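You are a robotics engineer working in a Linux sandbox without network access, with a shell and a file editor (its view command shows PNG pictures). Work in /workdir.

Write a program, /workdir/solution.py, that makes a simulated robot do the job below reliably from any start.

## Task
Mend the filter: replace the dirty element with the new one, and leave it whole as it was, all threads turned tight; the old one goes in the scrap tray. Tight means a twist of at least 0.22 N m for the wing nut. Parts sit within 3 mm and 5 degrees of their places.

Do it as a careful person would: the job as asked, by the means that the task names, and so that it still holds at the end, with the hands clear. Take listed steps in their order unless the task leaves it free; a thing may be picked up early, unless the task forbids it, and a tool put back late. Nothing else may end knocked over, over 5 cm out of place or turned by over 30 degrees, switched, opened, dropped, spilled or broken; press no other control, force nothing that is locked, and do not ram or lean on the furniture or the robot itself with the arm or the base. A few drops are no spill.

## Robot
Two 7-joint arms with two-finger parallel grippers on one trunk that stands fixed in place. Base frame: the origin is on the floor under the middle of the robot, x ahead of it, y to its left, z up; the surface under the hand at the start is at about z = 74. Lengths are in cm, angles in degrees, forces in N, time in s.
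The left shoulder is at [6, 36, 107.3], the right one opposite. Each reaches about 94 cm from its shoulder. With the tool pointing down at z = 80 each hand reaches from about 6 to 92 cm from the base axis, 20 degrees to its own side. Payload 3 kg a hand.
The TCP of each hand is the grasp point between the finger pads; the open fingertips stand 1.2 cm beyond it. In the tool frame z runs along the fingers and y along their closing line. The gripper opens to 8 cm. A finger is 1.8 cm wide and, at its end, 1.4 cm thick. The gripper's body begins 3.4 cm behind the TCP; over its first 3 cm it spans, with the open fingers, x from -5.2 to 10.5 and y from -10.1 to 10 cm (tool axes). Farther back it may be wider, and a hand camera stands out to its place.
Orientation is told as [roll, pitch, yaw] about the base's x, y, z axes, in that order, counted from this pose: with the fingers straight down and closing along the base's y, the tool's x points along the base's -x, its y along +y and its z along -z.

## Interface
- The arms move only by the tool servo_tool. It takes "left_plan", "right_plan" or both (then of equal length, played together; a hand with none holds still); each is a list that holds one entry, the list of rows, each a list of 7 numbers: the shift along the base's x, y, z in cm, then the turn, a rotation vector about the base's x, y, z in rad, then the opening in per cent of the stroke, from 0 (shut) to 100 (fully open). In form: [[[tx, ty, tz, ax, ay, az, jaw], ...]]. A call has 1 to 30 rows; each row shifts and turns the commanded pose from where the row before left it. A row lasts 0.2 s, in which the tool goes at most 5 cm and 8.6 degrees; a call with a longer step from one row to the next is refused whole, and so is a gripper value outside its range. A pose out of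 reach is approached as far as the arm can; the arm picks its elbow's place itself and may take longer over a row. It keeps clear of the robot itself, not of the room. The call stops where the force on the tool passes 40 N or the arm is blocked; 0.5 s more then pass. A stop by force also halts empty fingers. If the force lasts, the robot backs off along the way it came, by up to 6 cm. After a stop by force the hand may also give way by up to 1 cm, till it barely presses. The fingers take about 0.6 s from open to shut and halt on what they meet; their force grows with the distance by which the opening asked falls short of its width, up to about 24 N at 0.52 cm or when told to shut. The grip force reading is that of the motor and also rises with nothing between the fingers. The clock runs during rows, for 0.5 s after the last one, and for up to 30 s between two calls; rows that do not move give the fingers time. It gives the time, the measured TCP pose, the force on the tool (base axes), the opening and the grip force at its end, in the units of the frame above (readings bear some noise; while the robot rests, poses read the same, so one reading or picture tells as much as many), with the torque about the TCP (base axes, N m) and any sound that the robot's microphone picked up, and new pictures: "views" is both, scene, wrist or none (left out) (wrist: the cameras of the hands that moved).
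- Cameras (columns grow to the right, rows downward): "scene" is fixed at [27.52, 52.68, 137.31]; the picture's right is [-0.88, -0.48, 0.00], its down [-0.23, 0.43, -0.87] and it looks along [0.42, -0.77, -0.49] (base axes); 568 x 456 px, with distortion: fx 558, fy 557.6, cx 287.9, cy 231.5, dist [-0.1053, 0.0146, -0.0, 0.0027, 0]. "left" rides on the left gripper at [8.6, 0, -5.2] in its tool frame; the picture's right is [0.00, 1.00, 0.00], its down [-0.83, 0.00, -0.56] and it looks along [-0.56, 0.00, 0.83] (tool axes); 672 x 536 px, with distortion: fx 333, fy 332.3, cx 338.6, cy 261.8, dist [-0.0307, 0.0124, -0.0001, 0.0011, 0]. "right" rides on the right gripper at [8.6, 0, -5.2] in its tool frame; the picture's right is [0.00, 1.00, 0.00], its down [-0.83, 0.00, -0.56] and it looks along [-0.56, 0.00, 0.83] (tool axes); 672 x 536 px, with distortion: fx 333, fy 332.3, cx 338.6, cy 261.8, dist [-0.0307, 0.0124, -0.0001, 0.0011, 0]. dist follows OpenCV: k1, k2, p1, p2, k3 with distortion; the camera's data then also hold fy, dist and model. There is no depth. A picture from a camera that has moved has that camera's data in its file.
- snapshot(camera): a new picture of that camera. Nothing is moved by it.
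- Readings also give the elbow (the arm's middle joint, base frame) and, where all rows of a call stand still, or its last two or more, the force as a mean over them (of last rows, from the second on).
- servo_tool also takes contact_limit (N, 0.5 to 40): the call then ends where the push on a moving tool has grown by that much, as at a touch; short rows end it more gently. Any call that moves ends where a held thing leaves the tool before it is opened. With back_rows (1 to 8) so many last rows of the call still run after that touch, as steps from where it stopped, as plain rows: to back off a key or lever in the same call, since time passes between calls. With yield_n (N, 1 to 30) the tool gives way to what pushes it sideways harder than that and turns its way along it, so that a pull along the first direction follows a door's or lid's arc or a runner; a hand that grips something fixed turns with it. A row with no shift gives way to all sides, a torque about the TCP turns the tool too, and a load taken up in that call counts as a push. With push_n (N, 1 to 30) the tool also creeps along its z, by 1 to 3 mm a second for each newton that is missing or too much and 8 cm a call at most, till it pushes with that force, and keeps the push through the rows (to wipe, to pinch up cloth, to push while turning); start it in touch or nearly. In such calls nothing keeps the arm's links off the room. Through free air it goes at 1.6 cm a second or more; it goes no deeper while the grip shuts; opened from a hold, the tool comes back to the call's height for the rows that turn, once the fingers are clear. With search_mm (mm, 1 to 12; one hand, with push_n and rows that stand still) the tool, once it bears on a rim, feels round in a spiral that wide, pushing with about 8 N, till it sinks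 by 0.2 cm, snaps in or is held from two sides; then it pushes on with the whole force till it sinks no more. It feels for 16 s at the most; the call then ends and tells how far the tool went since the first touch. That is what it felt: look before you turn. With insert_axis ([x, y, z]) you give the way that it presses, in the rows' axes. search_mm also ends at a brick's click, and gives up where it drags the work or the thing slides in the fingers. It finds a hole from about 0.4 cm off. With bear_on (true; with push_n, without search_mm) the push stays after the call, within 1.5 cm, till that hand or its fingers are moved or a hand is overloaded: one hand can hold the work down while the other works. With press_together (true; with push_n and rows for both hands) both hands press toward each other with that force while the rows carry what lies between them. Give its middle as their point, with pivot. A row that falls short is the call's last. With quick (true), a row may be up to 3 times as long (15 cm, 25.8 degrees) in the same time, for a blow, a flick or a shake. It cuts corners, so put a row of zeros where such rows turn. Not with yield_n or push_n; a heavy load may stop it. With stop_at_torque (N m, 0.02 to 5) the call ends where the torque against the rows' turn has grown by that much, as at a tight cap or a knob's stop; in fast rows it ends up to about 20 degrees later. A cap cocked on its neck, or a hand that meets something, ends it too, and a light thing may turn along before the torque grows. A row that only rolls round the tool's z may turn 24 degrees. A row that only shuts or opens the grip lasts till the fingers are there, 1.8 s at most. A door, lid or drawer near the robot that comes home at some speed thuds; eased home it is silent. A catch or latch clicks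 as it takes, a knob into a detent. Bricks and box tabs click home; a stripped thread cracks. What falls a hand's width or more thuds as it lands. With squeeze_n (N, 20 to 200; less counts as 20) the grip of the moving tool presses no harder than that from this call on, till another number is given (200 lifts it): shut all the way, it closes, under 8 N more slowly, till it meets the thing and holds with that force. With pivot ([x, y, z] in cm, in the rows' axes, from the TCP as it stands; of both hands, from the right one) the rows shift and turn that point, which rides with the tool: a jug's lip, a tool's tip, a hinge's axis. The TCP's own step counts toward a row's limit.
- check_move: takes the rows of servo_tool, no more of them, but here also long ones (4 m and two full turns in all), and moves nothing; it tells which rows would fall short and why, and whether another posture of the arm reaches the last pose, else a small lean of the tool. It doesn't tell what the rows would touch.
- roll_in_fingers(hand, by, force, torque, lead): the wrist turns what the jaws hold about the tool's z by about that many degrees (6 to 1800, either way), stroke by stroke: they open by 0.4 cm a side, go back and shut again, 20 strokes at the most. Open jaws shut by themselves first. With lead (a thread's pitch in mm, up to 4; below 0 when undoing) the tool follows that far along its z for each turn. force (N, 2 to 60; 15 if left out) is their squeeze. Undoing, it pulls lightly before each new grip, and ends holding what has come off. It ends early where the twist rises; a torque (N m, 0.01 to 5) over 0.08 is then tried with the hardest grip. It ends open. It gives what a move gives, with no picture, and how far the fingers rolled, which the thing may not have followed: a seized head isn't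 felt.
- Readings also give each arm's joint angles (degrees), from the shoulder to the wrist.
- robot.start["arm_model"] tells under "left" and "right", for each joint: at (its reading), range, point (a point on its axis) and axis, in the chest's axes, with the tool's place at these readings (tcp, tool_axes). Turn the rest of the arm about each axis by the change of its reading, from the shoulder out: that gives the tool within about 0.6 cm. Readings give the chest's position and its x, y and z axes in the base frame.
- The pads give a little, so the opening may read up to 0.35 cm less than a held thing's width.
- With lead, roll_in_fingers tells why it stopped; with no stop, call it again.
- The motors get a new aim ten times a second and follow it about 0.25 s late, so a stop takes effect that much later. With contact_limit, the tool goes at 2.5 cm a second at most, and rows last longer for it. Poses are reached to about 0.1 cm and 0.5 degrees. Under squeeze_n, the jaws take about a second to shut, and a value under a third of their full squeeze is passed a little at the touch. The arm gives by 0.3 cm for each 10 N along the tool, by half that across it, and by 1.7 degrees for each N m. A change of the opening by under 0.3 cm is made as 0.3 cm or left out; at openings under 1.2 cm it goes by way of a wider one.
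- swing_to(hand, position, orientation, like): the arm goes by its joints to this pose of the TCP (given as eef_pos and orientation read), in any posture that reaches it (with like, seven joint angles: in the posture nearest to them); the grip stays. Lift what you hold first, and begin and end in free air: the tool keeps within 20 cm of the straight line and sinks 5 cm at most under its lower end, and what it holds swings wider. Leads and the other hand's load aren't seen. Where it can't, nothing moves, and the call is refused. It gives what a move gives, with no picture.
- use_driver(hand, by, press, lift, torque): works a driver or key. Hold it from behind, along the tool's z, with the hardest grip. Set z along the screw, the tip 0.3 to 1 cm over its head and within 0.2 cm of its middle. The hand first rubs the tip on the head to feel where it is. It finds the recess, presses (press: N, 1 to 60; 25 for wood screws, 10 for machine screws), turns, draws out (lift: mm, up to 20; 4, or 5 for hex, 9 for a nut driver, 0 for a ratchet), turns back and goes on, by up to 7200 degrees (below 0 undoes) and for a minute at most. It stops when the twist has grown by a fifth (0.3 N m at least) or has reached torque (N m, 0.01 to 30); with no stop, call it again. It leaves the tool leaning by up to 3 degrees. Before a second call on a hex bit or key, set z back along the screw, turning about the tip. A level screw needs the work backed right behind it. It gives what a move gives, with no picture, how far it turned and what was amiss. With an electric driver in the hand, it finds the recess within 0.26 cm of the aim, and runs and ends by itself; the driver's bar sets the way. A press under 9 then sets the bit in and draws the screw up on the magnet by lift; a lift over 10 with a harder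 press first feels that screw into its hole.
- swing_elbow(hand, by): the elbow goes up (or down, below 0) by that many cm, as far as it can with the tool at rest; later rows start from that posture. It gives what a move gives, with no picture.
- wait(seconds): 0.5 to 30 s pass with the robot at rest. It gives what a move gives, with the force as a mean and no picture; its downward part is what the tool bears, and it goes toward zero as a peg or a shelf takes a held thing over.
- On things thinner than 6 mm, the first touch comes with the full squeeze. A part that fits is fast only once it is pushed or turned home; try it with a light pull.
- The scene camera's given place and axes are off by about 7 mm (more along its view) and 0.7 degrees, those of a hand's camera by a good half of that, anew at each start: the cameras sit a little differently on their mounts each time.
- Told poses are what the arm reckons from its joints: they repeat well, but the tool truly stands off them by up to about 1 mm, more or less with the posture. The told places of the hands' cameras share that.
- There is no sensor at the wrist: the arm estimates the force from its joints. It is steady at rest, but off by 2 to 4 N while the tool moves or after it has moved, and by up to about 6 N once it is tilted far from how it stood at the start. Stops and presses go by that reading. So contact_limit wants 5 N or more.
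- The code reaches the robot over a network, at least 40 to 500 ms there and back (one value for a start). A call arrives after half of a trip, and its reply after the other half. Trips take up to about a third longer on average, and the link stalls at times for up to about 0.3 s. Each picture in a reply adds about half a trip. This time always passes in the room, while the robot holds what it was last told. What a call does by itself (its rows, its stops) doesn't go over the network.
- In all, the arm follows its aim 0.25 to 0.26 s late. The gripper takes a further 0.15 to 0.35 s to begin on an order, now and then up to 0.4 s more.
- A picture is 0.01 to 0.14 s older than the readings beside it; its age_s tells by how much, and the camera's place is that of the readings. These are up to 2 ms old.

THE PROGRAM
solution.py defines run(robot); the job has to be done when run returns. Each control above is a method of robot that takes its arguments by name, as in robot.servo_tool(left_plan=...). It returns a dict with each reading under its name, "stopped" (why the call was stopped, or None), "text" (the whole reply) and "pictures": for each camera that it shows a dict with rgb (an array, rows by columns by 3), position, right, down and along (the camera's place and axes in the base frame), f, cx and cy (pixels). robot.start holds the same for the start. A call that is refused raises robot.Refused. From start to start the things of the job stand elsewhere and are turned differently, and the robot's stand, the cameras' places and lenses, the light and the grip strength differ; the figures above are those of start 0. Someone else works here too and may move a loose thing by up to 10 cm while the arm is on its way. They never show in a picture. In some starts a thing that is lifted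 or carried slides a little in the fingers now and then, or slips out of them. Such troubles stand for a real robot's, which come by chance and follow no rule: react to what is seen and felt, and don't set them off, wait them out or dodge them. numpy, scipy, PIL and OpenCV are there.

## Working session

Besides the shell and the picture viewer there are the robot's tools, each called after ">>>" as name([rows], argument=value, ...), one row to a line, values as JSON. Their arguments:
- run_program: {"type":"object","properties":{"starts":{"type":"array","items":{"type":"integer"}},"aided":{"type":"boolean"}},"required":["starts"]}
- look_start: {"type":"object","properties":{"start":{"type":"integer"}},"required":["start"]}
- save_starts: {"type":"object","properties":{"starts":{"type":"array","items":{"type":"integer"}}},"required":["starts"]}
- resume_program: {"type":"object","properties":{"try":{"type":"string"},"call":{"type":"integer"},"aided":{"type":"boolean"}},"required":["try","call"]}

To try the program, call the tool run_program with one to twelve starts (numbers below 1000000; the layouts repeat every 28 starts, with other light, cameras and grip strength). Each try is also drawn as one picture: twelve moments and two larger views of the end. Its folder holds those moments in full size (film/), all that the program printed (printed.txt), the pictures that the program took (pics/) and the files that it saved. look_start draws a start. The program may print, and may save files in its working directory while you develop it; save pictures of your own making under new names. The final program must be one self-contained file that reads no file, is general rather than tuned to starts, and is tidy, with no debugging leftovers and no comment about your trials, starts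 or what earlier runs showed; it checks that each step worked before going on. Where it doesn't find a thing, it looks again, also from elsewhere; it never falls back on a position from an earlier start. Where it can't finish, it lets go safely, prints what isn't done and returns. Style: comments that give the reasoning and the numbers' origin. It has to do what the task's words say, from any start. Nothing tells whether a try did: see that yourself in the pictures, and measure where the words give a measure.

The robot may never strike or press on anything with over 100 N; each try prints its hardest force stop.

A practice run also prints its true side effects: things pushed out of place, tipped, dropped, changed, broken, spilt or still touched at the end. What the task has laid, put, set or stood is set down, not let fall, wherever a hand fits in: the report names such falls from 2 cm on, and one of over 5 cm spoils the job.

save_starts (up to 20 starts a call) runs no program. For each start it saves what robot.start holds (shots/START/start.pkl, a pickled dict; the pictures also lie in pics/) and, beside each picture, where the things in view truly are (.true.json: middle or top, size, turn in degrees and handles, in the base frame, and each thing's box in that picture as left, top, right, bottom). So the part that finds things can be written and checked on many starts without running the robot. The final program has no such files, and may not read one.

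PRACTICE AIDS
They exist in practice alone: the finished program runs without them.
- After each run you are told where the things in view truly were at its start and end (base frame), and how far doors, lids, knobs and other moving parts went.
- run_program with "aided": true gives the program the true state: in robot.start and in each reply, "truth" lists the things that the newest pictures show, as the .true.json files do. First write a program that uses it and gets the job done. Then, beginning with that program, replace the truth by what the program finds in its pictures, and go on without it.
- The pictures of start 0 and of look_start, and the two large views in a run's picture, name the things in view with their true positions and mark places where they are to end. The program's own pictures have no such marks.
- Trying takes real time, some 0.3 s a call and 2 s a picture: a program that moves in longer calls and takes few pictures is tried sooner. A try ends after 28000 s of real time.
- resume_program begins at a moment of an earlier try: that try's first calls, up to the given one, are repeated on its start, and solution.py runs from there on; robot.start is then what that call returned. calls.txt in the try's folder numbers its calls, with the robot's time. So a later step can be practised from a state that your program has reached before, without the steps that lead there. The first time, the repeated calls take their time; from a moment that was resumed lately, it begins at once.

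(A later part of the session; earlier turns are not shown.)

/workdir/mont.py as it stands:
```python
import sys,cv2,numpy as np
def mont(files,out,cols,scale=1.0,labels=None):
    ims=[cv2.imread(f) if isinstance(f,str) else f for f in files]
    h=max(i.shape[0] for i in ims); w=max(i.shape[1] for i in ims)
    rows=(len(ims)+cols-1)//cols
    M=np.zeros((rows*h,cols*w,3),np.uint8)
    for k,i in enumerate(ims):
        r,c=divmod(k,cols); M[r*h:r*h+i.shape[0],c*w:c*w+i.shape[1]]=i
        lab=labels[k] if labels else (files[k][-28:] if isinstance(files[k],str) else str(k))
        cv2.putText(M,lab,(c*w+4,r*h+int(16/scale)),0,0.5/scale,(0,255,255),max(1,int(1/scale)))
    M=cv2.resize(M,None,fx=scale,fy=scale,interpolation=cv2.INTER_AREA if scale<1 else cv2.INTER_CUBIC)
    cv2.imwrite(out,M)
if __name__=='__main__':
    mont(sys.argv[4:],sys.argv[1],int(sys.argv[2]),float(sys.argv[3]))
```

View /workdir/v/a.png

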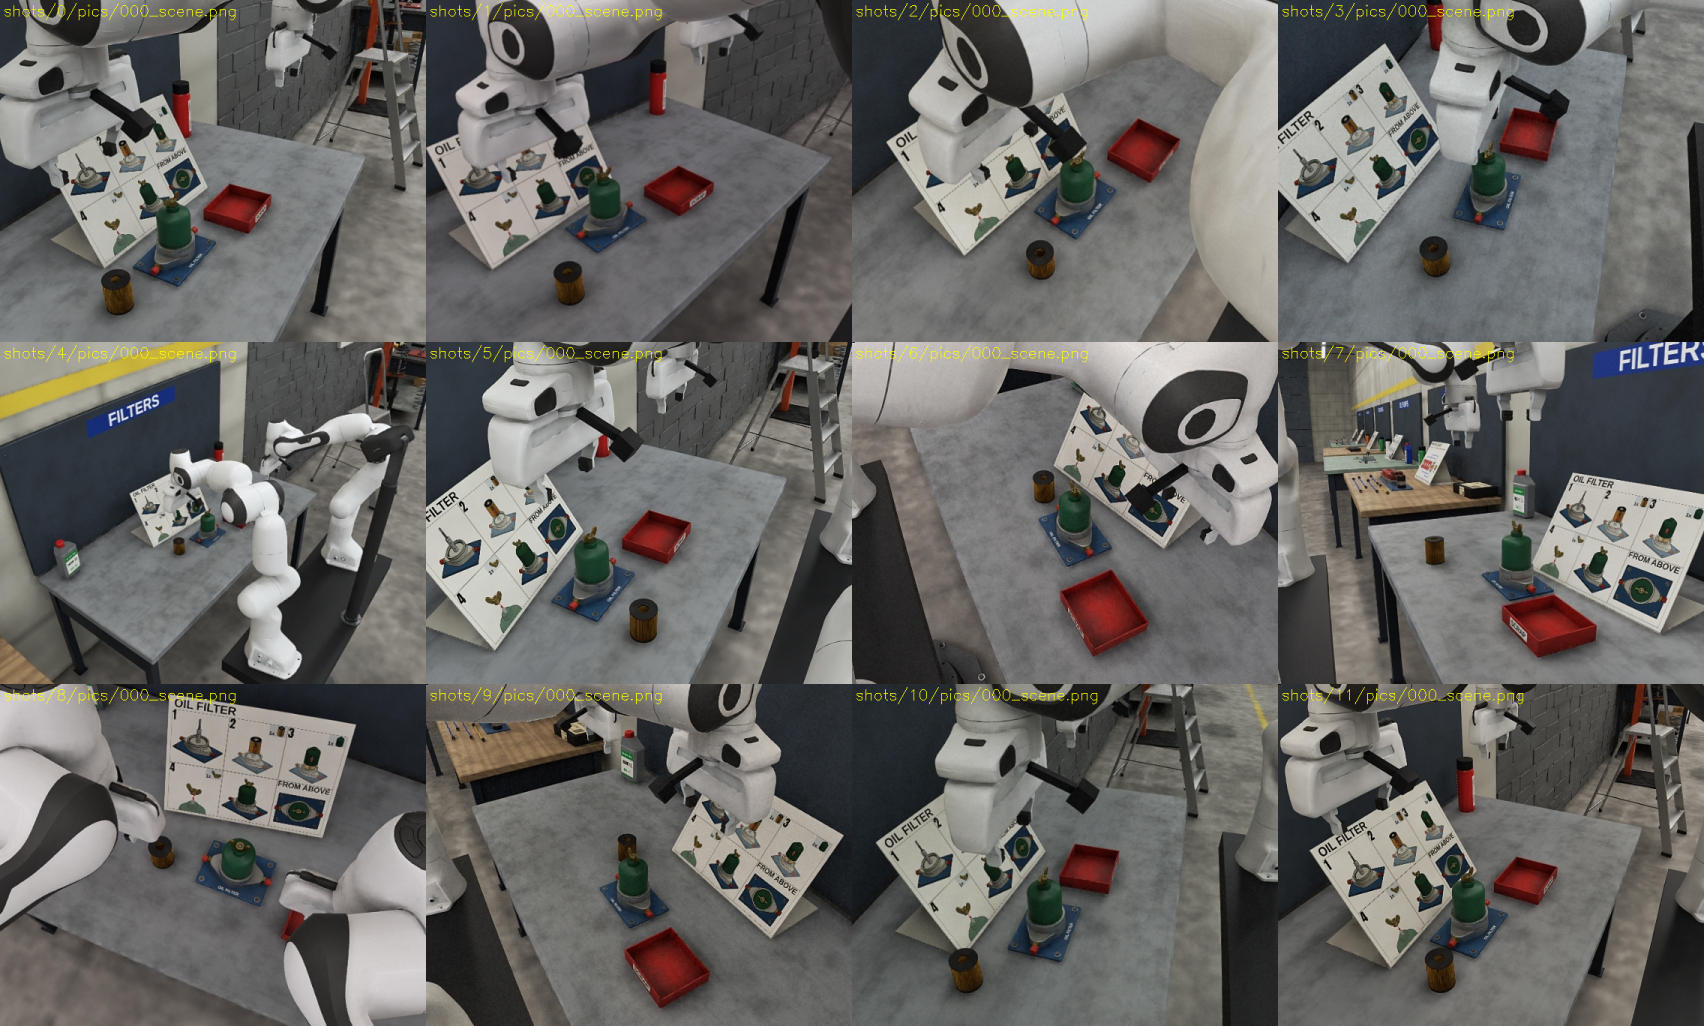

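View /workdir/v/b.png

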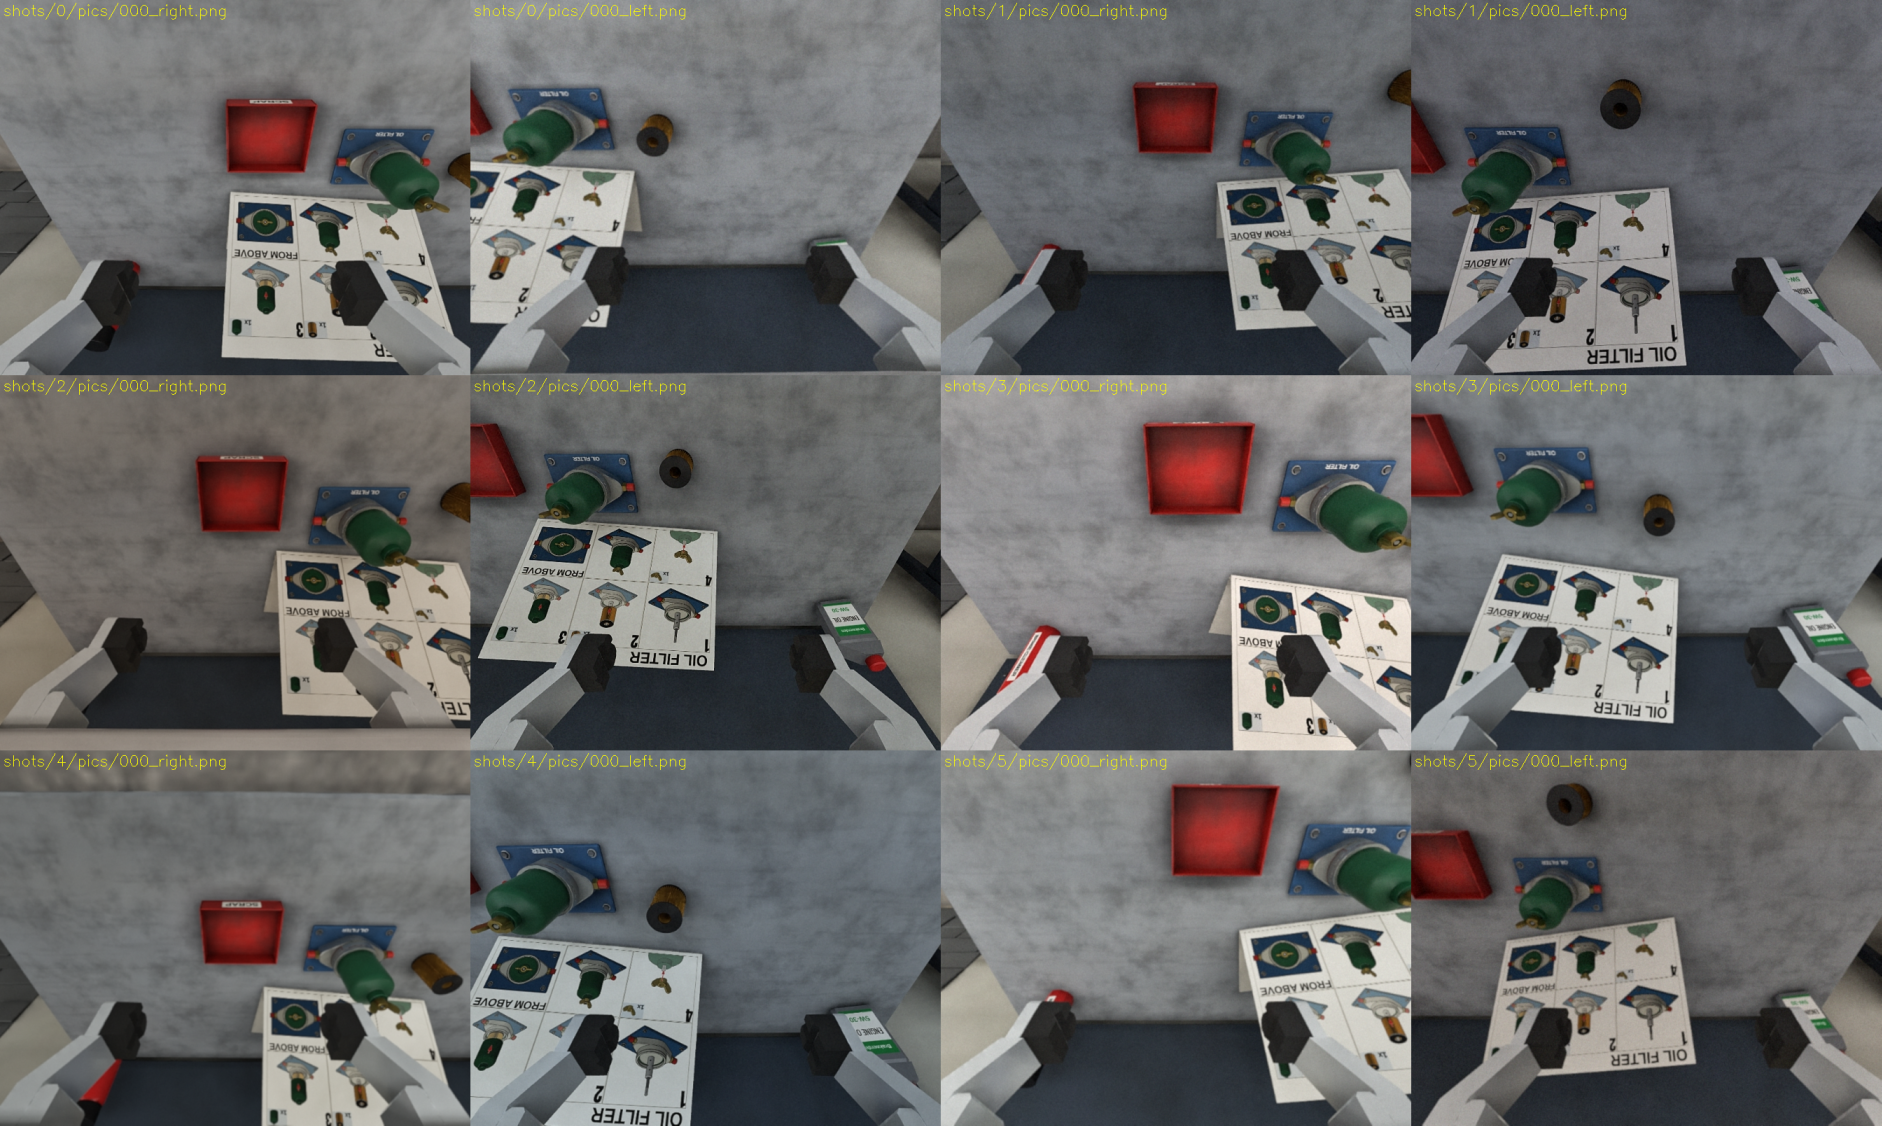

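View /workdir/v/c.png

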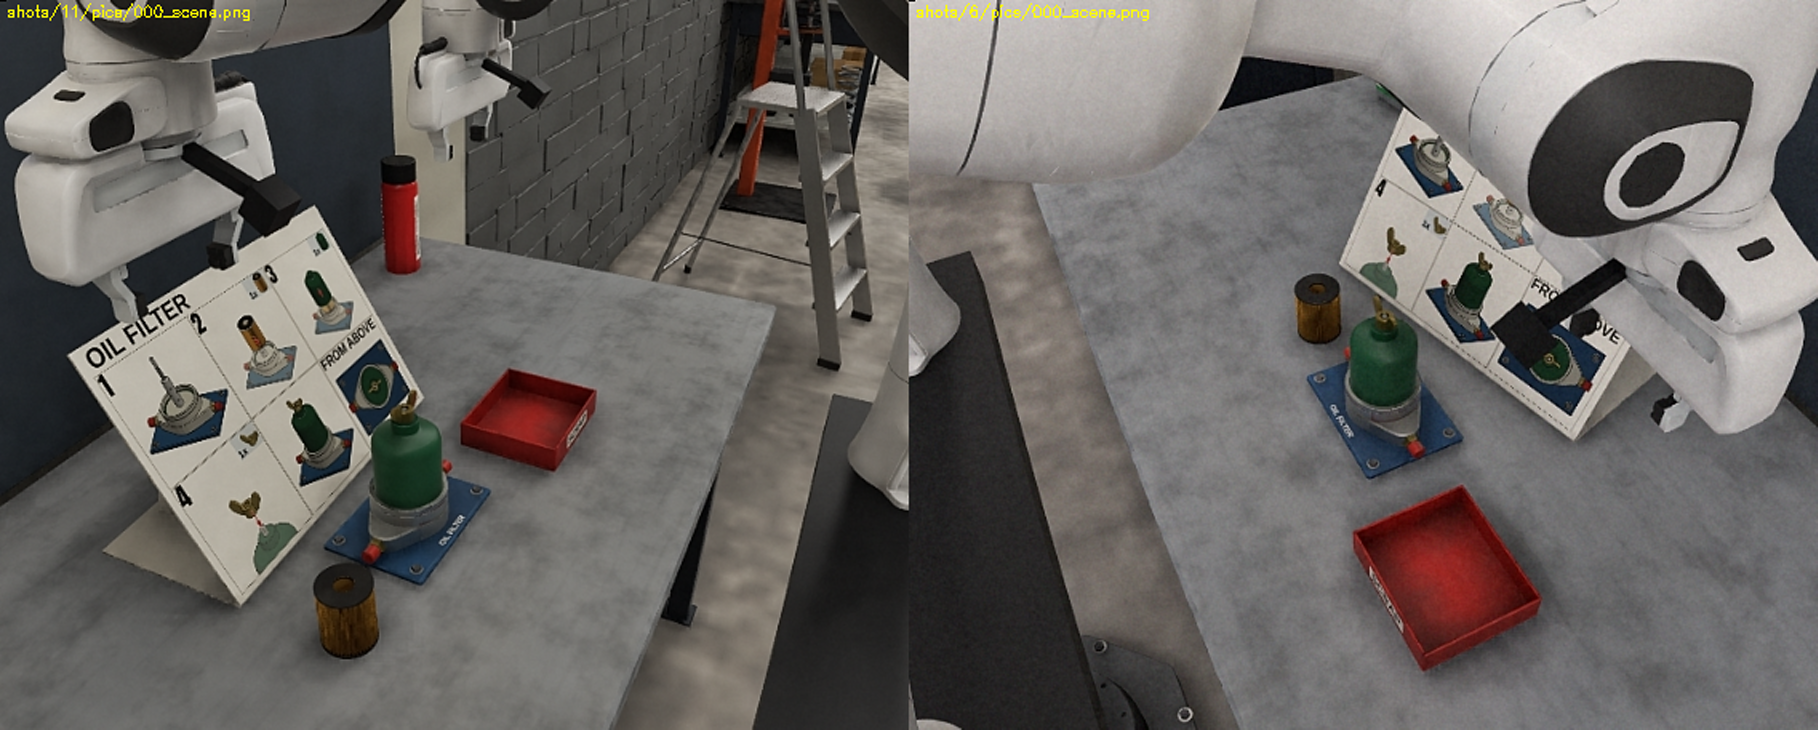

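```bash
cd /workdir && cat > lib0.py <<'E'
import numpy as np, cv2, json, pickle
from scipy.spatial.transform import Rotation as Rot
R0=np.diag([-1.,1,-1])
def rot_of(o): return Rot.from_euler('xyz',o,degrees=True)
class Hand:
    def __init__(s,robot,side,st):
        s.r=robot; s.side=side; s.st=st; s.jaw=100
        s.p=np.array(st['last'][side+'_eef_pos']); s.R=rot_of(st['last'][side+'_orientation'])
    def g(s,k): return np.array(s.st['last'][s.side+'_'+k])
    def sync(s):
        s.p=s.g('eef_pos'); s.R=rot_of(s.g('orientation'))
    def rep(s,tag=''):
        r=s.st['last']
        extra={k:v for k,v in r.items() if not k.startswith(('left_','right_','chest')) and k not in('text','pictures','truth','t','arm_model') and v is not None}
        print(tag,s.side,'t',r['t'],'p',s.g('eef_pos'),'o',s.g('orientation'),'F',s.g('ft_force'),'T',s.g('wrist_torque'),'gap',s.g('finger_gap'),s.g('grip_force'),extra)
    def rows(s,rows,**k):
        r=s.r.servo_tool(**{s.side+'_plan':[[[float(x) for x in w] for w in rows]]},**k); s.st['last']=r
        return r
    def go(s,p=None,o=None,jaw=None,step=4.,still=0,**k):
        if jaw is not None: s.jaw=jaw
        p=s.p if p is None else np.array(p,float); R=s.R if o is None else rot_of(o)
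        d=p-s.p; w=(R*s.R.inv()).as_rotvec()
        n=max(1,int(np.ceil(np.linalg.norm(d)/step)),int(np.ceil(np.linalg.norm(w)/0.14)))
        rows=[[*(d/n),*(w/n),s.jaw]]*n+[[0]*6+[s.jaw]]*still
        while len(rows)>30:
            s.rows(rows[:30]); rows=rows[30:]
        r=s.rows(rows,**k)
        s.p=p; s.R=R
        if r['stopped']: s.sync()
        return r
    def call(s,name,**k):
        r=getattr(s.r,name)(hand=s.side,**k); s.st['last']=r; s.sync(); return r
def truth(r,name):
    for t in r.get('truth') or []:
        if t['name']==name and 'centre' in t: return t
def ptruth(r):
    for t in r.get('truth') or []:
        if 'centre' in t and t['name'] not in ('leaflet','scrap tray'): print('      TRUE',t['name'],t['centre'],t['size'],'yaw',t['yaw'],'tilt',t['tilt'],t['foot_top_z'])
E
cat > e1.py <<'E'
def run(robot):
    st={'last':robot.start}
    print(robot.start['truth'])
    L=Hand(robot,'left',st); R=Hand(robot,'right',st)
    c=np.array(truth(robot.start,'wing nut')['centre'])
    L.go([45,38,112])
    r=R.go([c[0],c[1],106],views='both'); print(r['text'])
    R.go([c[0]-6,c[1],100],views='wrist')
    R.go([c[0],c[1],95],views='wrist')
    R.go([c[0]-16,c[1],97],o=[0,-30,0],views='wrist')
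    R.go([c[0]-10,c[1],92],o=[0,-45,0],views='wrist');R.rep()
    R.go([c[0]-6,c[1],100],o=[0,0,0])
    R.go([c[0],c[1],95],o=[0,0,90],jaw=50,views='both');R.rep();print(R.g('joint angles'))
    r=R.go([c[0],c[1],90.2],views='both',contact_limit=8);R.rep()
    r=R.go(jaw=0,still=3,views='both');R.rep(); ptruth(r)
    r=R.call('roll_in_fingers',by=-360,lead=-1.25,torque=1.0); print(r['text'])
    r=robot.snapshot(camera='right'); ptruth(r); print(r.keys()); print(r['text'])
E
cat lib0.py e1.py > solution.py
```

```text
(no output)
```

>>> run_program(starts=[2], aided=true)

```text
start 2: the program ran to its end; ended at 66 s after 12 calls; force stops 0; side effects: none; picture: runs/003_start2/film.png
truly, at the start (base frame, cm): new element middle [52.7, 13.4, 77.6], turned -57.0 degrees; filter bowl middle [57.0, -5.0, 83.3], turned -90.0 degrees; wing nut middle [57.0, -5.0, 89.4], turned -90.0 degrees; scrap tray top [52.0, -28.0, 74.4], turned -90.0 degrees; scrap tray middle [52.0, -28.0, 75.7], turned -90.0 degrees
truly, at the end (base frame, cm): new element middle [52.7, 13.4, 77.6], turned -57.0 degrees; filter bowl middle [57.0, -5.0, 83.3], turned -90.0 degrees; wing nut middle [57.0, -5.0, 89.5], turned -117.0 degrees; scrap tray top [52.0, -28.0, 74.4], turned -90.0 degrees; leaflet middle [75.9, 0.0, 87.3], turned -94.0 degrees; scrap tray middle [52.0, -28.0, 75.7], turned -90.0 degrees
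ght_wrist_torque: [0.05, 0.24, -0.01]
right_finger_gap: 7.99
right_grip_force: 0.1
right_joint angles: [13.2, 9.1, 18.9, 109.0, -3.4, 62.4, 33.5]
right_elbow: [17.79, -30.51, 137.3]
right joints allow a turn about the tool's z of: [80.0, -240.0]
chest position: [-0.01, -0.0, 107.29]
chest axes: [[1.0, 0.0001, 0.0001], [-0.0001, 1.0, 0.0], [-0.0001, 0.0, 1.0]]
 right t 13.2 p [46.97 -5.1  92.06] o [ -0.2 -44.9   0.3] F [1.6 0.8 1.2] T [ 0.02  0.12 -0.16] gap 7.99 0.1 {"right joints allow a turn about the tool's z of": [220.0, -340.0]}
 right t 18.1 p [57.04 -5.1  94.93] o [ 0.2  0.2 90.1] F [-0.1  0.3  1.8] T [ 0.17  0.06 -0.14] gap 4.0 0.1 {"right joints allow a turn about the tool's z of": [210.0, -140.0]}
[-106.8  -22.8  135.4  114.9   20.4   50.6  -72.5]
 right t 20.7 p [56.99 -5.09 90.16] o [ 0.1  0.2 89.9] F [0.4 1.3 2.5] T [-0.21  0.03  0.12] gap 4.0 0.0 {"right joints allow a turn about the tool's z of": [210.0, -140.0]}
 right t 22.6 p [57.03 -5.09 90.18] o [ 0.   0.2 89.9] F [2.8 0.5 2.8] T [-0.13  0.18  0.09] gap 1.73 38.0 {"right joints allow a turn about the tool's z of": [210.0, -140.0]}
      TRUE new element [52.7, 13.4, 77.6] [5.7, 5.7, 7.2] yaw -57.0 tilt 0 [74.0, 81.2]
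      TRUE filter bowl [57.0, -5.0, 83.3] [7.6, 7.6, 9.8] yaw -90.0 tilt 0 [78.4, 88.2]
      TRUE wing nut [57.0, -5.0, 89.4] [4.8, 1.9, 2.4] yaw -90.0 tilt 0 [88.2, 90.6]
t: 65.7
left_eef_pos: [45.01, 37.92, 111.99]
left_orientation: [0.0, 0.0, 0.1]
left_ft_force: [0.0, 0.8, 1.4]
left_mean force: [-0.01, 0.52, 1.36]
left_wrist_torque: [0.06, 0.11, 0.22]
left_finger_gap: 7.99
left_grip_force: 0.1
left_joint angles: [4.0, -30.0, -5.9, 140.9, -3.2, 69.0, 0.0]
left_elbow: [-2.6, 37.42, 138.81]
right_eef_pos: [57.08, -5.09, 90.3]
right_orientation: [0.5, -0.3, 89.7]
right_ft_force: [-0.2, 0.3, 1.3]
right_mean force: [-0.23, 0.26, 1.27]
right_wrist_torque: [0.01, -0.08, -0.24]
right_finger_gap: 4.9
right_grip_force: 0.0
right_joint angles: [-93.5, -38.9, 119.8, 114.0, 43.3, 53.5, -86.3]
right_elbow: [14.58, -13.5, 129.3]
chest position: [-0.01, -0.0, 107.29]
chest axes: [[1.0, 0.0, 0.0], [0.0, 1.0, 0.0], [0.0, 0.0, 1.0]]
fingers rolled: -360.0
strokes: 4
      TRUE new element [52.7, 13.4, 77.6] [5.7, 5.7, 7.2] yaw -57.0 tilt 0 [74.0, 81.2]
      TRUE filter bowl [57.0, -5.0, 83.3] [7.6, 7.6, 9.8] yaw -90.0 tilt 0 [78.4, 88.2]
      TRUE wing nut [57.0, -5.0, 89.5] [4.8, 1.9, 2.4] yaw -117.0 tilt 0 [88.3, 90.7]
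dict_keys(['stopped', 'text', 'taken', 'truth', 'pictures'])
taken
```

```bash
cd /workdir; ls runs/003_start2 runs/003_start2/pics; cat runs/003_start2/calls.txt | cut -c1-200; python3 mont.py v/a.png 3 1.0 $(ls runs/003_start2/pics/*right.png | sed -n '2,7p')
```

```text
runs/003_start2:
calls.txt
film
film.png
pics
printed.txt
solution.py

runs/003_start2/pics:
000_left.json
000_left.png
000_right.json
000_right.png
000_scene.json
000_scene.png
002_right.json
002_right.png
002_scene.json
002_scene.png
003_right.json
003_right.png
004_right.json
004_right.png
005_right.json
005_right.png
007_right.json
007_right.png
010_right.json
010_right.png
010_scene.json
010_scene.png
011_right.json
011_right.png
011_scene.json
011_scene.png
012_right.json
012_right.png
012_scene.json
012_scene.png
015_right.json
015_right.png
1 1.8 s servo_tool
2 4.6 s servo_tool
3 6.6 s servo_tool
4 7.7 s servo_tool
5 10.1 s servo_tool
6 13.2 s servo_tool
7 15.1 s servo_tool
8 18.1 s servo_tool
9 20.7 s servo_tool
10 22.6 s servo_tool
11 65.7 s roll_in_fingers
12 65.8 s snapshot
```

View /workdir/v/a.png

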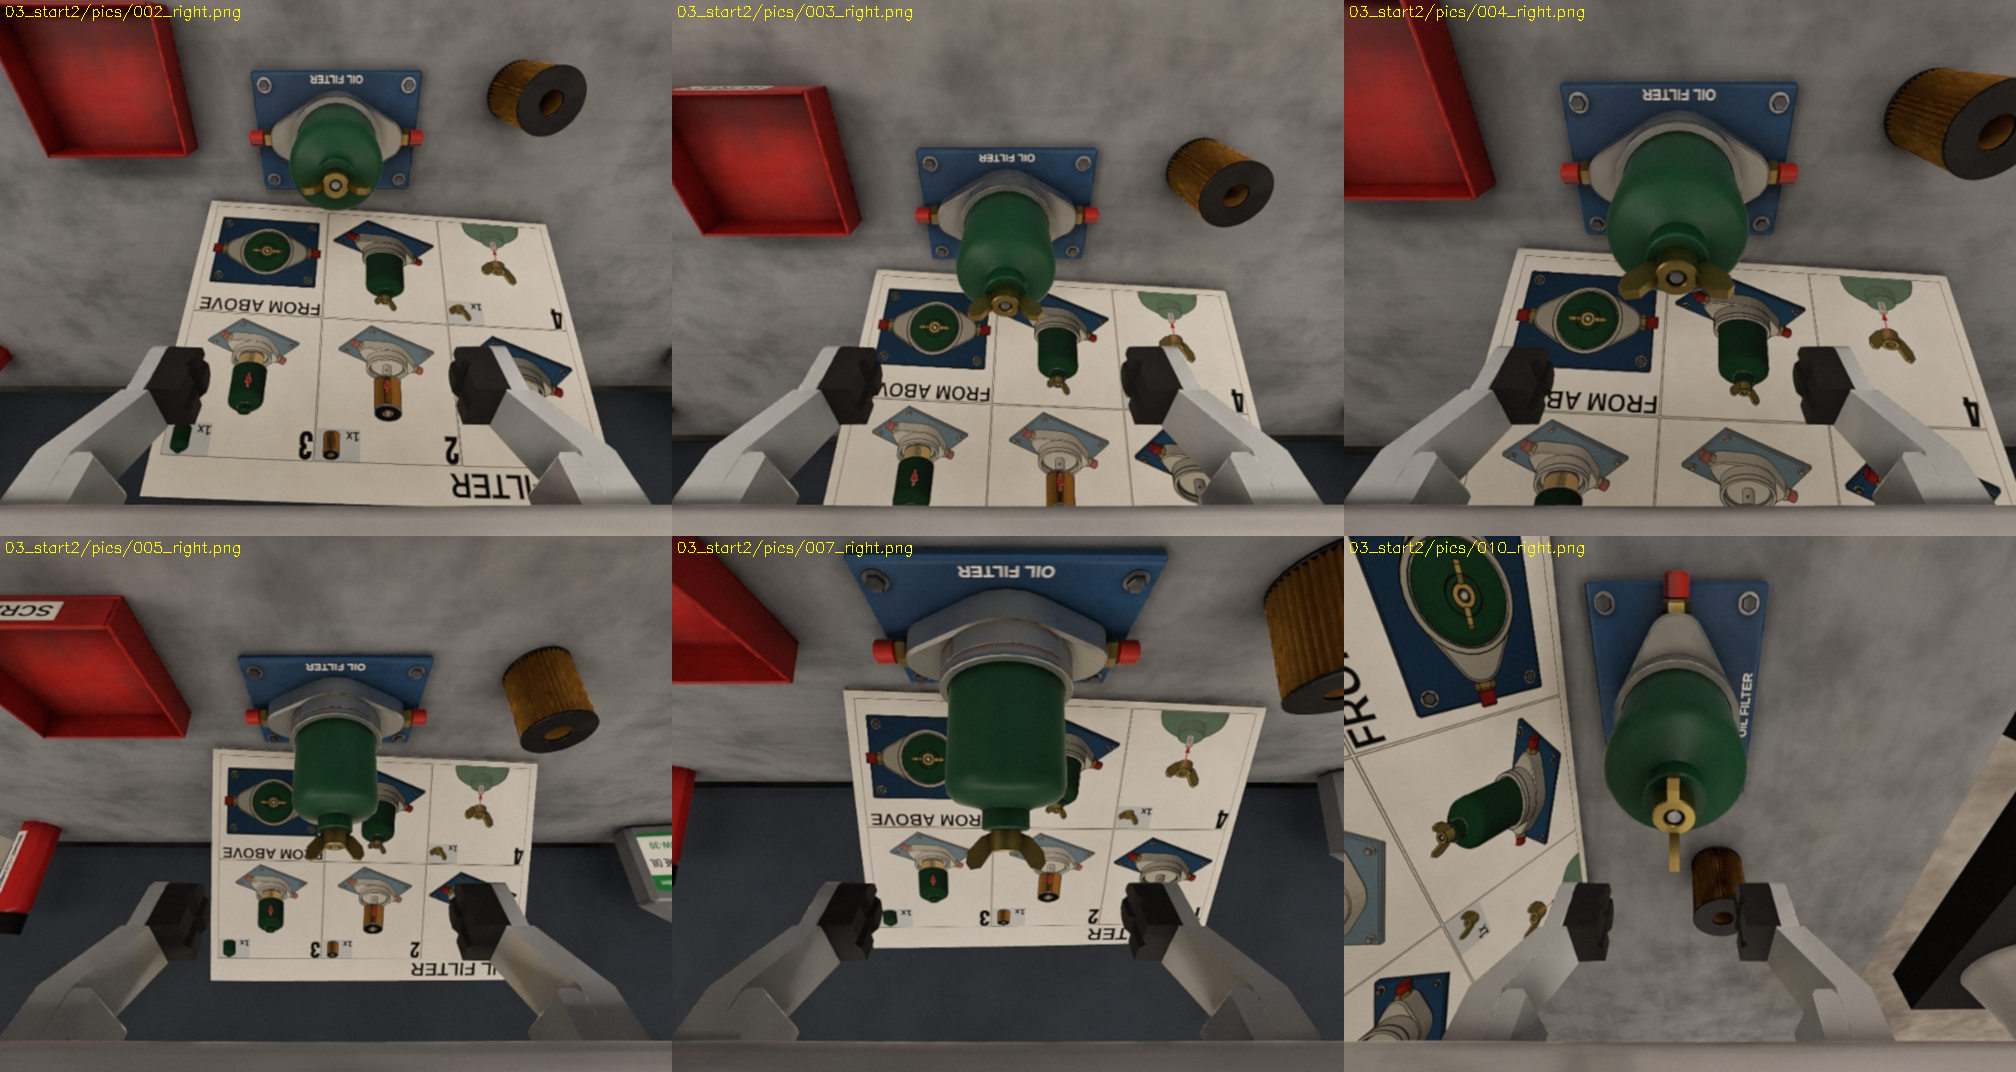

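View /workdir/runs/003_start2/film.png

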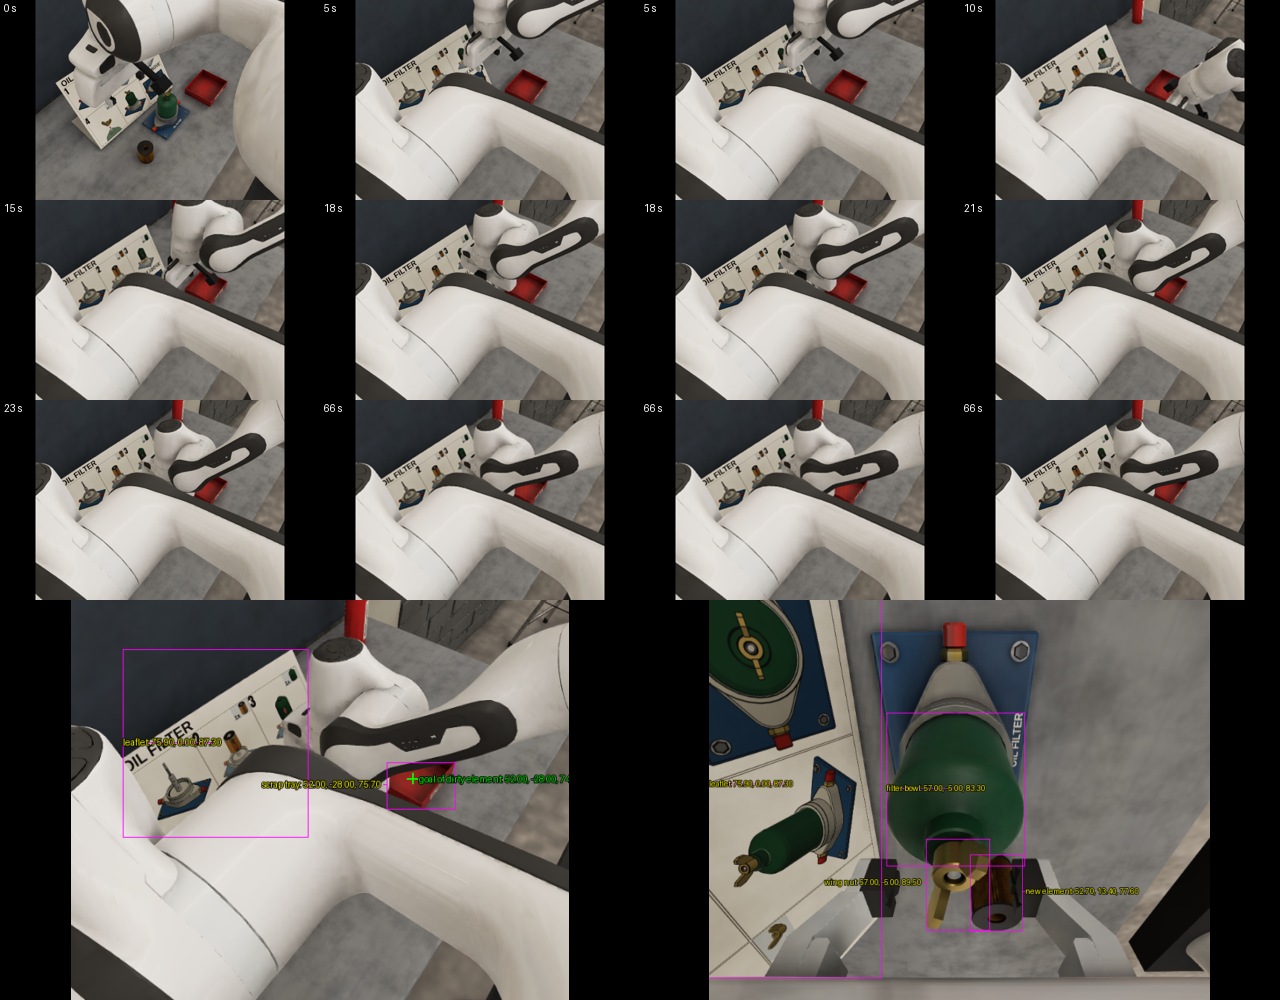

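```bash
cd /workdir && cat > e2.py <<'E'
def run(robot):
    st={'last':robot.start}
    L=Hand(robot,'left',st); R=Hand(robot,'right',st)
    c=np.array(truth(robot.start,'wing nut')['centre'])
    R.go([48,-38,108])
    L.go([c[0],c[1],100],o=[0,0,-90],jaw=70);L.rep();print(L.g('joint angles'))
    R.go([c[0],c[1]-24,90],o=[0,-40,90],views='wrist');R.rep();print(R.g('joint angles'))
    r=L.go([c[0],c[1],89.75],views='wrist',contact_limit=8);L.rep()
    r=L.go(jaw=0,still=3,views='wrist');L.rep(); ptruth(r)
    robot.snapshot(camera='right')
    for i in range(8):
        r=L.rows([[0,0,0,0,0,np.radians(2),0]]); L.rep('crack')
    z=89.75; done=16
    for k in range(22):
        a=np.radians(180-done)/9; done=0
        r=L.rows([[0,0,0.0625/9,0,0,a,0]]*9,views='wrist' if k%2 else 'none'); L.rep('turn %d'%k)
        if k%2: print(truth(r,'wing nut'))
        r=L.rows([[0,0,0.3,0,0,0,0]]); L.rep('  pull')
        if L.g('ft_force')[2]>-4.5 and k>2:
            r=L.rows([[0,0,0.3,0,0,0,0]]); L.rep('  pull2')
            if L.g('ft_force')[2]>-7: break
            L.rows([[0,0,-0.3,0,0,0,0]])
        r=L.rows([[0,0,-0.3,0,0,0,0],[0]*7,[0]*6+[75]]+[[0,0,0,0,0,-np.pi/9,75]]*9+[[0]*6+[75],[0]*7]); L.rep('  back')
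    L.sync()
    r=L.go(L.p+[0,0,2],jaw=0,views='wrist'); ptruth(r); L.rep()
    robot.snapshot(camera='right')
E
cat lib0.py e2.py > solution.py
```

```text
(no output)
```

>>> run_program(starts=[2], aided=true)

```text
start 2: the program ran to its end; ended at 121 s after 56 calls; force stops 0; side effects: of nut is still touched; picture: runs/004_start2/film.png
truly, at the start (base frame, cm): new element middle [52.7, 13.4, 77.6], turned -57.0 degrees; filter bowl middle [57.0, -5.0, 83.3], turned -90.0 degrees; wing nut middle [57.0, -5.0, 89.4], turned -90.0 degrees; scrap tray top [52.0, -28.0, 74.4], turned -90.0 degrees; scrap tray middle [52.0, -28.0, 75.7], turned -90.0 degrees
truly, at the end (base frame, cm): new element middle [52.7, 13.4, 77.6], turned -57.0 degrees; filter bowl middle [57.0, -5.0, 83.3], turned -90.0 degrees; wing nut middle [57.0, -5.0, 92.8], turned -87.0 degrees; scrap tray top [52.0, -28.0, 74.4], turned -90.0 degrees; scrap tray middle [52.0, -28.0, 75.7], turned -90.0 degrees; leaflet middle [75.9, 0.0, 87.3], turned -94.0 degrees
90.6 ] o [-0.1  0.  90.3] F [1.5 2.2 0.5] T [-0.06 -0.04  0.4 ] gap 1.76 37.8 {"left joints allow a turn about the tool's z of": [360.0, -20.0]}
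{'name': 'wing nut', 'centre': [57.0, -5.0, 90.0], 'size': [4.8, 1.9, 2.4], 'yaw': -87.0, 'tilt': 0, 'foot_top_z': [88.8, 91.2]}
  pull left t 100.7 p [57.02 -4.95 90.61] o [-0.1  0.  90.4] F [ 3.3  0.8 -5.3] T [-0.12 -0.08  0.39] gap 1.76 37.7 {"left joints allow a turn about the tool's z of": [360.0, -20.0]}
  back left t 105.8 p [57.02 -4.99 90.62] o [ -0.1  -0.1 -90.3] F [-0.7 -0.1  1.4] T [ 0.26 -0.14  0.16] gap 1.76 38.5 {"left joints allow a turn about the tool's z of": [190.0, -200.0]}
turn 10 left t 108.2 p [57.01 -4.92 90.71] o [ 0.  -0.1 90.2] F [1.  1.9 1.3] T [ 0.04 -0.13  0.07] gap 1.76 38.0 {"left joints allow a turn about the tool's z of": [360.0, -20.0]}
  pull left t 109.0 p [57.01 -4.92 90.71] o [ 0.  -0.1 90.2] F [ 3.4 -0.1 -4.4] T [ 0.   -0.15  0.08] gap 1.76 38.0 {"left joints allow a turn about the tool's z of": [360.0, -20.0]}
  pull2 left t 109.8 p [57.01 -4.92 90.72] o [ 0.  -0.2 90.2] F [  5.2  -1.4 -10.2] T [-0.02 -0.21  0.08] gap 1.76 37.9 {"left joints allow a turn about the tool's z of": [360.0, -20.0]}
  back left t 115.6 p [57.02 -5.01 90.72] o [  0.1   0.1 -90.1] F [ 2.3 -0.4 -0.4] T [ 0.06 -0.11  0.16] gap 1.76 37.5 {"left joints allow a turn about the tool's z of": [190.0, -200.0]}
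turn 11 left t 118.0 p [57.   -4.95 90.8 ] o [ 0.  -0.1 90. ] F [-1.1  2.4  1.2] T [-0.07 -0.2   0.32] gap 1.76 38.2 {"left joints allow a turn about the tool's z of": [360.0, -20.0]}
{'name': 'wing nut', 'centre': [57.0, -5.0, 90.2], 'size': [4.8, 1.9, 2.4], 'yaw': -87.0, 'tilt': 0, 'foot_top_z': [88.9, 91.4]}
  pull left t 118.9 p [57.   -4.99 91.09] o [ 0.   0.  89.8] F [-1.   1.3 -0.7] T [-0.22 -0.32  0.28] gap 1.75 38.6 {"left joints allow a turn about the tool's z of": [360.0, -20.0]}
  pull2 left t 119.7 p [56.98 -4.97 91.39] o [ 0.   0.  89.8] F [ 0.   0.2 -1.6] T [ 0.04 -0.16  0.3 ] gap 1.75 37.9 {"left joints allow a turn about the tool's z of": [360.0, -20.0]}
      TRUE new element [52.7, 13.4, 77.6] [5.7, 5.7, 7.2] yaw -57.0 tilt 0 [74.0, 81.2]
      TRUE filter bowl [57.0, -5.0, 83.3] [7.6, 7.6, 9.8] yaw -90.0 tilt 0 [78.4, 88.2]
      TRUE wing nut [57.0, -5.0, 92.7] [4.8, 1.9, 2.4] yaw -87.0 tilt 0 [91.5, 93.9]
 left t 120.5 p [56.99 -4.92 93.39] o [ 0.  -0.1 89.8] F [-1.4  1.1 -0.6] T [ 0.   -0.29  0.23] gap 1.75 37.7 {"left joints allow a turn about the tool's z of": [360.0, -20.0]}
```

```bash
cd /workdir; sed -i "s/if not k.startswith(('left_','right_','chest'))/if not k.startswith(('left','right','chest'))/" lib0.py; sed 's/{"left joints.*//' runs/004_start2/printed.txt | head -48 | cut -c1-150; ls runs/004_start2/pics/*.png | tr '\n' ' '; python3 mont.py v/a.png 3 1.0 $(ls runs/004_start2/pics/*right.png | sed -n '2,4p') $(ls runs/004_start2/pics/*left.png | sed -n '2,3p;$p')
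```

```text
 left t 4.2 p [56.96 -5.07 99.98] o [ -0.3   0.1 -90.1] F [-1.3  1.5  0.4] T [-0.28 -0.37  0.18] gap 5.6 0.0 
[ 23.2  23.2  17.9  98.7  -7.9  59.7 -46.3]
 right t 7.4 p [ 57.01 -29.07  90.06] o [  0.  -40.1  89.9] F [ 1.7 -0.9  1.5] T [ 0.14 -0.02  0.01] gap 7.99 0.0 {"right joints allow a turn about th
[  16.1   14.5  -19.   130.1   58.    56.1 -135. ]
 left t 12.2 p [56.99 -5.06 89.75] o [ -0.3   0.  -89.8] F [-1.3 -0.1  2. ] T [-0.01 -0.15  0.14] gap 5.6 0.1 
 left t 14.0 p [57.02 -5.06 89.73] o [ -0.1   0.  -89.8] F [ 1.5 -1.3  1.5] T [ 0.09 -0.14  0.28] gap 1.76 38.0 
      TRUE new element [52.7, 13.4, 77.6] [5.7, 5.7, 7.2] yaw -57.0 tilt 0 [74.0, 81.2]
      TRUE filter bowl [57.0, -5.0, 83.3] [7.6, 7.6, 9.8] yaw -90.0 tilt 0 [78.4, 88.2]
      TRUE wing nut [57.0, -5.0, 89.4] [4.8, 1.9, 2.4] yaw -90.0 tilt 0 [88.2, 90.6]
crack left t 15.0 p [57.02 -5.06 89.73] o [ -0.1  -0.1 -88.3] F [ 1.8 -2.7  1.3] T [-0.05 -0.16  0.05] gap 1.76 37.7 
crack left t 15.8 p [57.02 -5.06 89.73] o [ -0.1  -0.1 -86.3] F [ 1.6 -3.1  0.1] T [-0.07 -0.17  0.08] gap 1.76 37.9 
crack left t 16.6 p [57.03 -5.06 89.73] o [ -0.2  -0.1 -84.1] F [ 1.  -3.2 -0.1] T [-0.04 -0.28  0.16] gap 1.76 37.9 
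crack left t 17.4 p [57.03 -5.06 89.73] o [  0.    0.  -82.1] F [ 1.9 -2.9  1.8] T [-0.02 -0.16  0.23] gap 1.76 38.0 
crack left t 18.2 p [57.03 -5.06 89.73] o [  0.1   0.  -80.2] F [ 2.5 -1.2  1.9] T [-0.08 -0.14  0.1 ] gap 1.76 37.8 
crack left t 19.0 p [57.04 -5.06 89.73] o [  0.1  -0.1 -78.2] F [ 1.8 -2.3  1.4] T [-0.02 -0.23  0.14] gap 1.76 38.1 
crack left t 19.8 p [57.04 -5.06 89.74] o [  0.2  -0.1 -76.3] F [ 2.1 -2.8  1.7] T [ 0.09 -0.14  0.14] gap 1.76 38.3 
crack left t 20.6 p [57.04 -5.06 89.74] o [  0.3  -0.1 -74.3] F [ 0.6 -3.8  0.7] T [ 0.09 -0.37  0.1 ] gap 1.76 38.0 
turn 0 left t 23.2 p [57.02 -4.88 89.79] o [ 0.  0. 90.] F [-1.1  5.3  1.2] T [ 0.02 -0.09  0.06] gap 1.76 37.9 
  pull left t 24.0 p [57.02 -4.88 89.79] o [ 0.   0.  90.2] F [ 2.3  2.3 -5.8] T [ 0.01 -0.03  0.09] gap 1.76 38.1 
  back left t 28.6 p [57.03 -4.95 89.8 ] o [  0.   -0.1 -90.2] F [ 1.3 -0.7  2.4] T [-0.1  -0.17  0.21] gap 1.76 38.1 
turn 1 left t 31.8 p [57.04 -4.96 89.86] o [-0.1 -0.1 90. ] F [-0.9 -0.5 -0.1] T [ 0.01 -0.31  0.11] gap 1.76 37.8 
{'name': 'wing nut', 'centre': [57.0, -5.0, 89.5], 'size': [4.8, 1.9, 2.4], 'yaw': -90.0, 'tilt': 0, 'foot_top_z': [88.3, 90.7]}
  pull left t 32.6 p [57.04 -4.96 89.87] o [-0.1 -0.1 90. ] F [ 0.7 -1.9 -7.5] T [-0.02 -0.32  0.12] gap 1.76 37.9 
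  back left t 37.6 p [57.03 -5.01 89.98] o [  0.2  -0.1 -90.1] F [0.8 0.3 0.4] T [ 0.02 -0.17  0.09] gap 1.76 37.7 
turn 2 left t 40.0 p [57.03 -4.92 90.06] o [ 0.2 -0.1 90.6] F [0.6 2.2 1.6] T [ 0.27 -0.04 -0.02] gap 1.76 38.0 
  pull left t 40.8 p [57.03 -4.92 90.06] o [ 0.2 -0.1 90.5] F [ 1.7  1.  -4.2] T [ 0.24 -0.04  0.01] gap 1.76 37.8 
  back left t 46.4 p [57.03 -5.02 90.07] o [  0.    0.3 -90.2] F [-1.3  1.4  3.1] T [-0.08 -0.15  0.05] gap 1.76 38.6 
turn 3 left t 48.8 p [57.02 -4.9  90.11] o [ 0.  -0.3 90. ] F [-0.4  4.6  1.2] T [-0.07 -0.16  0.26] gap 1.76 38.1 
{'name': 'wing nut', 'centre': [57.0, -5.0, 89.6], 'size': [4.8, 1.9, 2.4], 'yaw': -90.0, 'tilt': 0, 'foot_top_z': [88.4, 90.9]}
  pull left t 49.7 p [57.02 -4.9  90.11] o [ 0.1 -0.3 90. ] F [ 1.3  2.9 -2.9] T [-0.07 -0.15  0.27] gap 1.76 37.9 
  pull2 left t 50.5 p [57.02 -4.9  90.11] o [ 0.1 -0.3 90. ] F [ 3.3  1.1 -8.7] T [-0.09 -0.19  0.29] gap 1.76 38.1 
  back left t 56.2 p [57.03 -5.01 90.12] o [  0.1   0.2 -90.2] F [ 1.7 -0.8  1.9] T [ 0.12 -0.16  0.22] gap 1.76 37.9 
turn 4 left t 58.6 p [57.02 -4.92 90.19] o [-0.1  0.  90.1] F [ 1.   1.9 -0.2] T [-0.02 -0.07  0.14] gap 1.76 37.9 
  pull left t 59.5 p [57.03 -4.92 90.19] o [-0.1  0.  90. ] F [ 3.4  0.2 -5.6] T [-0.07 -0.12  0.17] gap 1.76 38.2 
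  back left t 64.4 p [57.   -5.   90.16] o [  0.1   0.2 -90.1] F [ 1.1 -0.7  1.3] T [ 0.08 -0.2   0.17] gap 1.76 37.9 
turn 5 left t 66.8 p [57.01 -4.94 90.23] o [ 0.   0.  90.3] F [0.6 2.2 1. ] T [ 0.02 -0.35  0.08] gap 1.75 38.4 
{'name': 'wing nut', 'centre': [57.0, -5.0, 89.8], 'size': [4.8, 1.9, 2.4], 'yaw': -89.0, 'tilt': 0, 'foot_top_z': [88.6, 91.0]}
  pull left t 67.7 p [57.   -4.94 90.23] o [ 0.   0.  90.3] F [ 2.9  0.9 -5. ] T [-0.04 -0.4   0.09] gap 1.76 37.7 
  back left t 72.3 p [57.01 -4.98 90.26] o [  0.    0.1 -90.1] F [-1.3 -0.1  0.3] T [-0.06 -0.25  0.13] gap 1.76 37.9 
turn 6 left t 74.7 p [57.01 -4.93 90.33] o [ 0.   0.  90.1] F [-0.8  1.8  1. ] T [-0.04 -0.11  0.25] gap 1.75 38.0 
  pull left t 75.5 p [57.   -4.93 90.33] o [ 0.   0.  89.8] F [ 0.5 -0.6 -5.8] T [-0.08 -0.18  0.26] gap 1.75 38.2 
  back left t 80.8 p [57.03 -5.06 90.36] o [  0.    0.  -90.1] F [ 0.1 -0.6 -0.2] T [ 0.01 -0.37  0.13] gap 1.75 38.4 
turn 7 left t 83.4 p [57.03 -4.91 90.42] o [ 0.  -0.4 90.3] F [-1.4  2.5  0.5] T [ 0.29 -0.33  0.07] gap 1.75 37.8 
{'name': 'wing nut', 'centre': [57.0, -5.0, 89.9], 'size': [4.8, 1.9, 2.4], 'yaw': -89.0, 'tilt': 0, 'foot_top_z': [88.7, 91.1]}
  pull left t 84.3 p [57.02 -4.91 90.42] o [ 0.  -0.4 90.3] F [ 0.6  0.9 -4.9] T [ 0.27 -0.38  0.06] gap 1.75 38.2 
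  back left t 89.1 p [57.01 -5.   90.46] o [  0.    0.3 -90.3] F [0.1 0.3 0.5] T [0.   0.06 0.25] gap 1.76 38.1 
turn 8 left t 91.5 p [57.01 -4.93 90.52] o [ 0.  -0.2 90.5] F [ 2.   2.9 -0.1] T [ 0.03 -0.08  0.15] gap 1.76 37.6 
  pull left t 92.3 p [57.01 -4.93 90.52] o [ 0.  -0.3 90.5] F [ 4.   1.4 -6. ] T [-0.01 -0.11  0.16] gap 1.76 38.3 
runs/004_start2/pics/000_left.png runs/004_start2/pics/000_right.png runs/004_start2/pics/000_scene.png runs/004_start2/pics/003_right.png runs/004_start2/pics/005_left.png runs/004_start2/pics/006_left.png runs/004_start2/pics/008_right.png runs/004_start2/pics/022_left.png runs/004_start2/pics/030_left.png runs/004_start2/pics/040_left.png runs/004_start2/pics/048_left.png runs/004_start2/pics/056_left.png runs/004_start2/pics/066_left.png runs/004_start2/pics/069_left.png runs/004_start2/pics/070_right.png 
```

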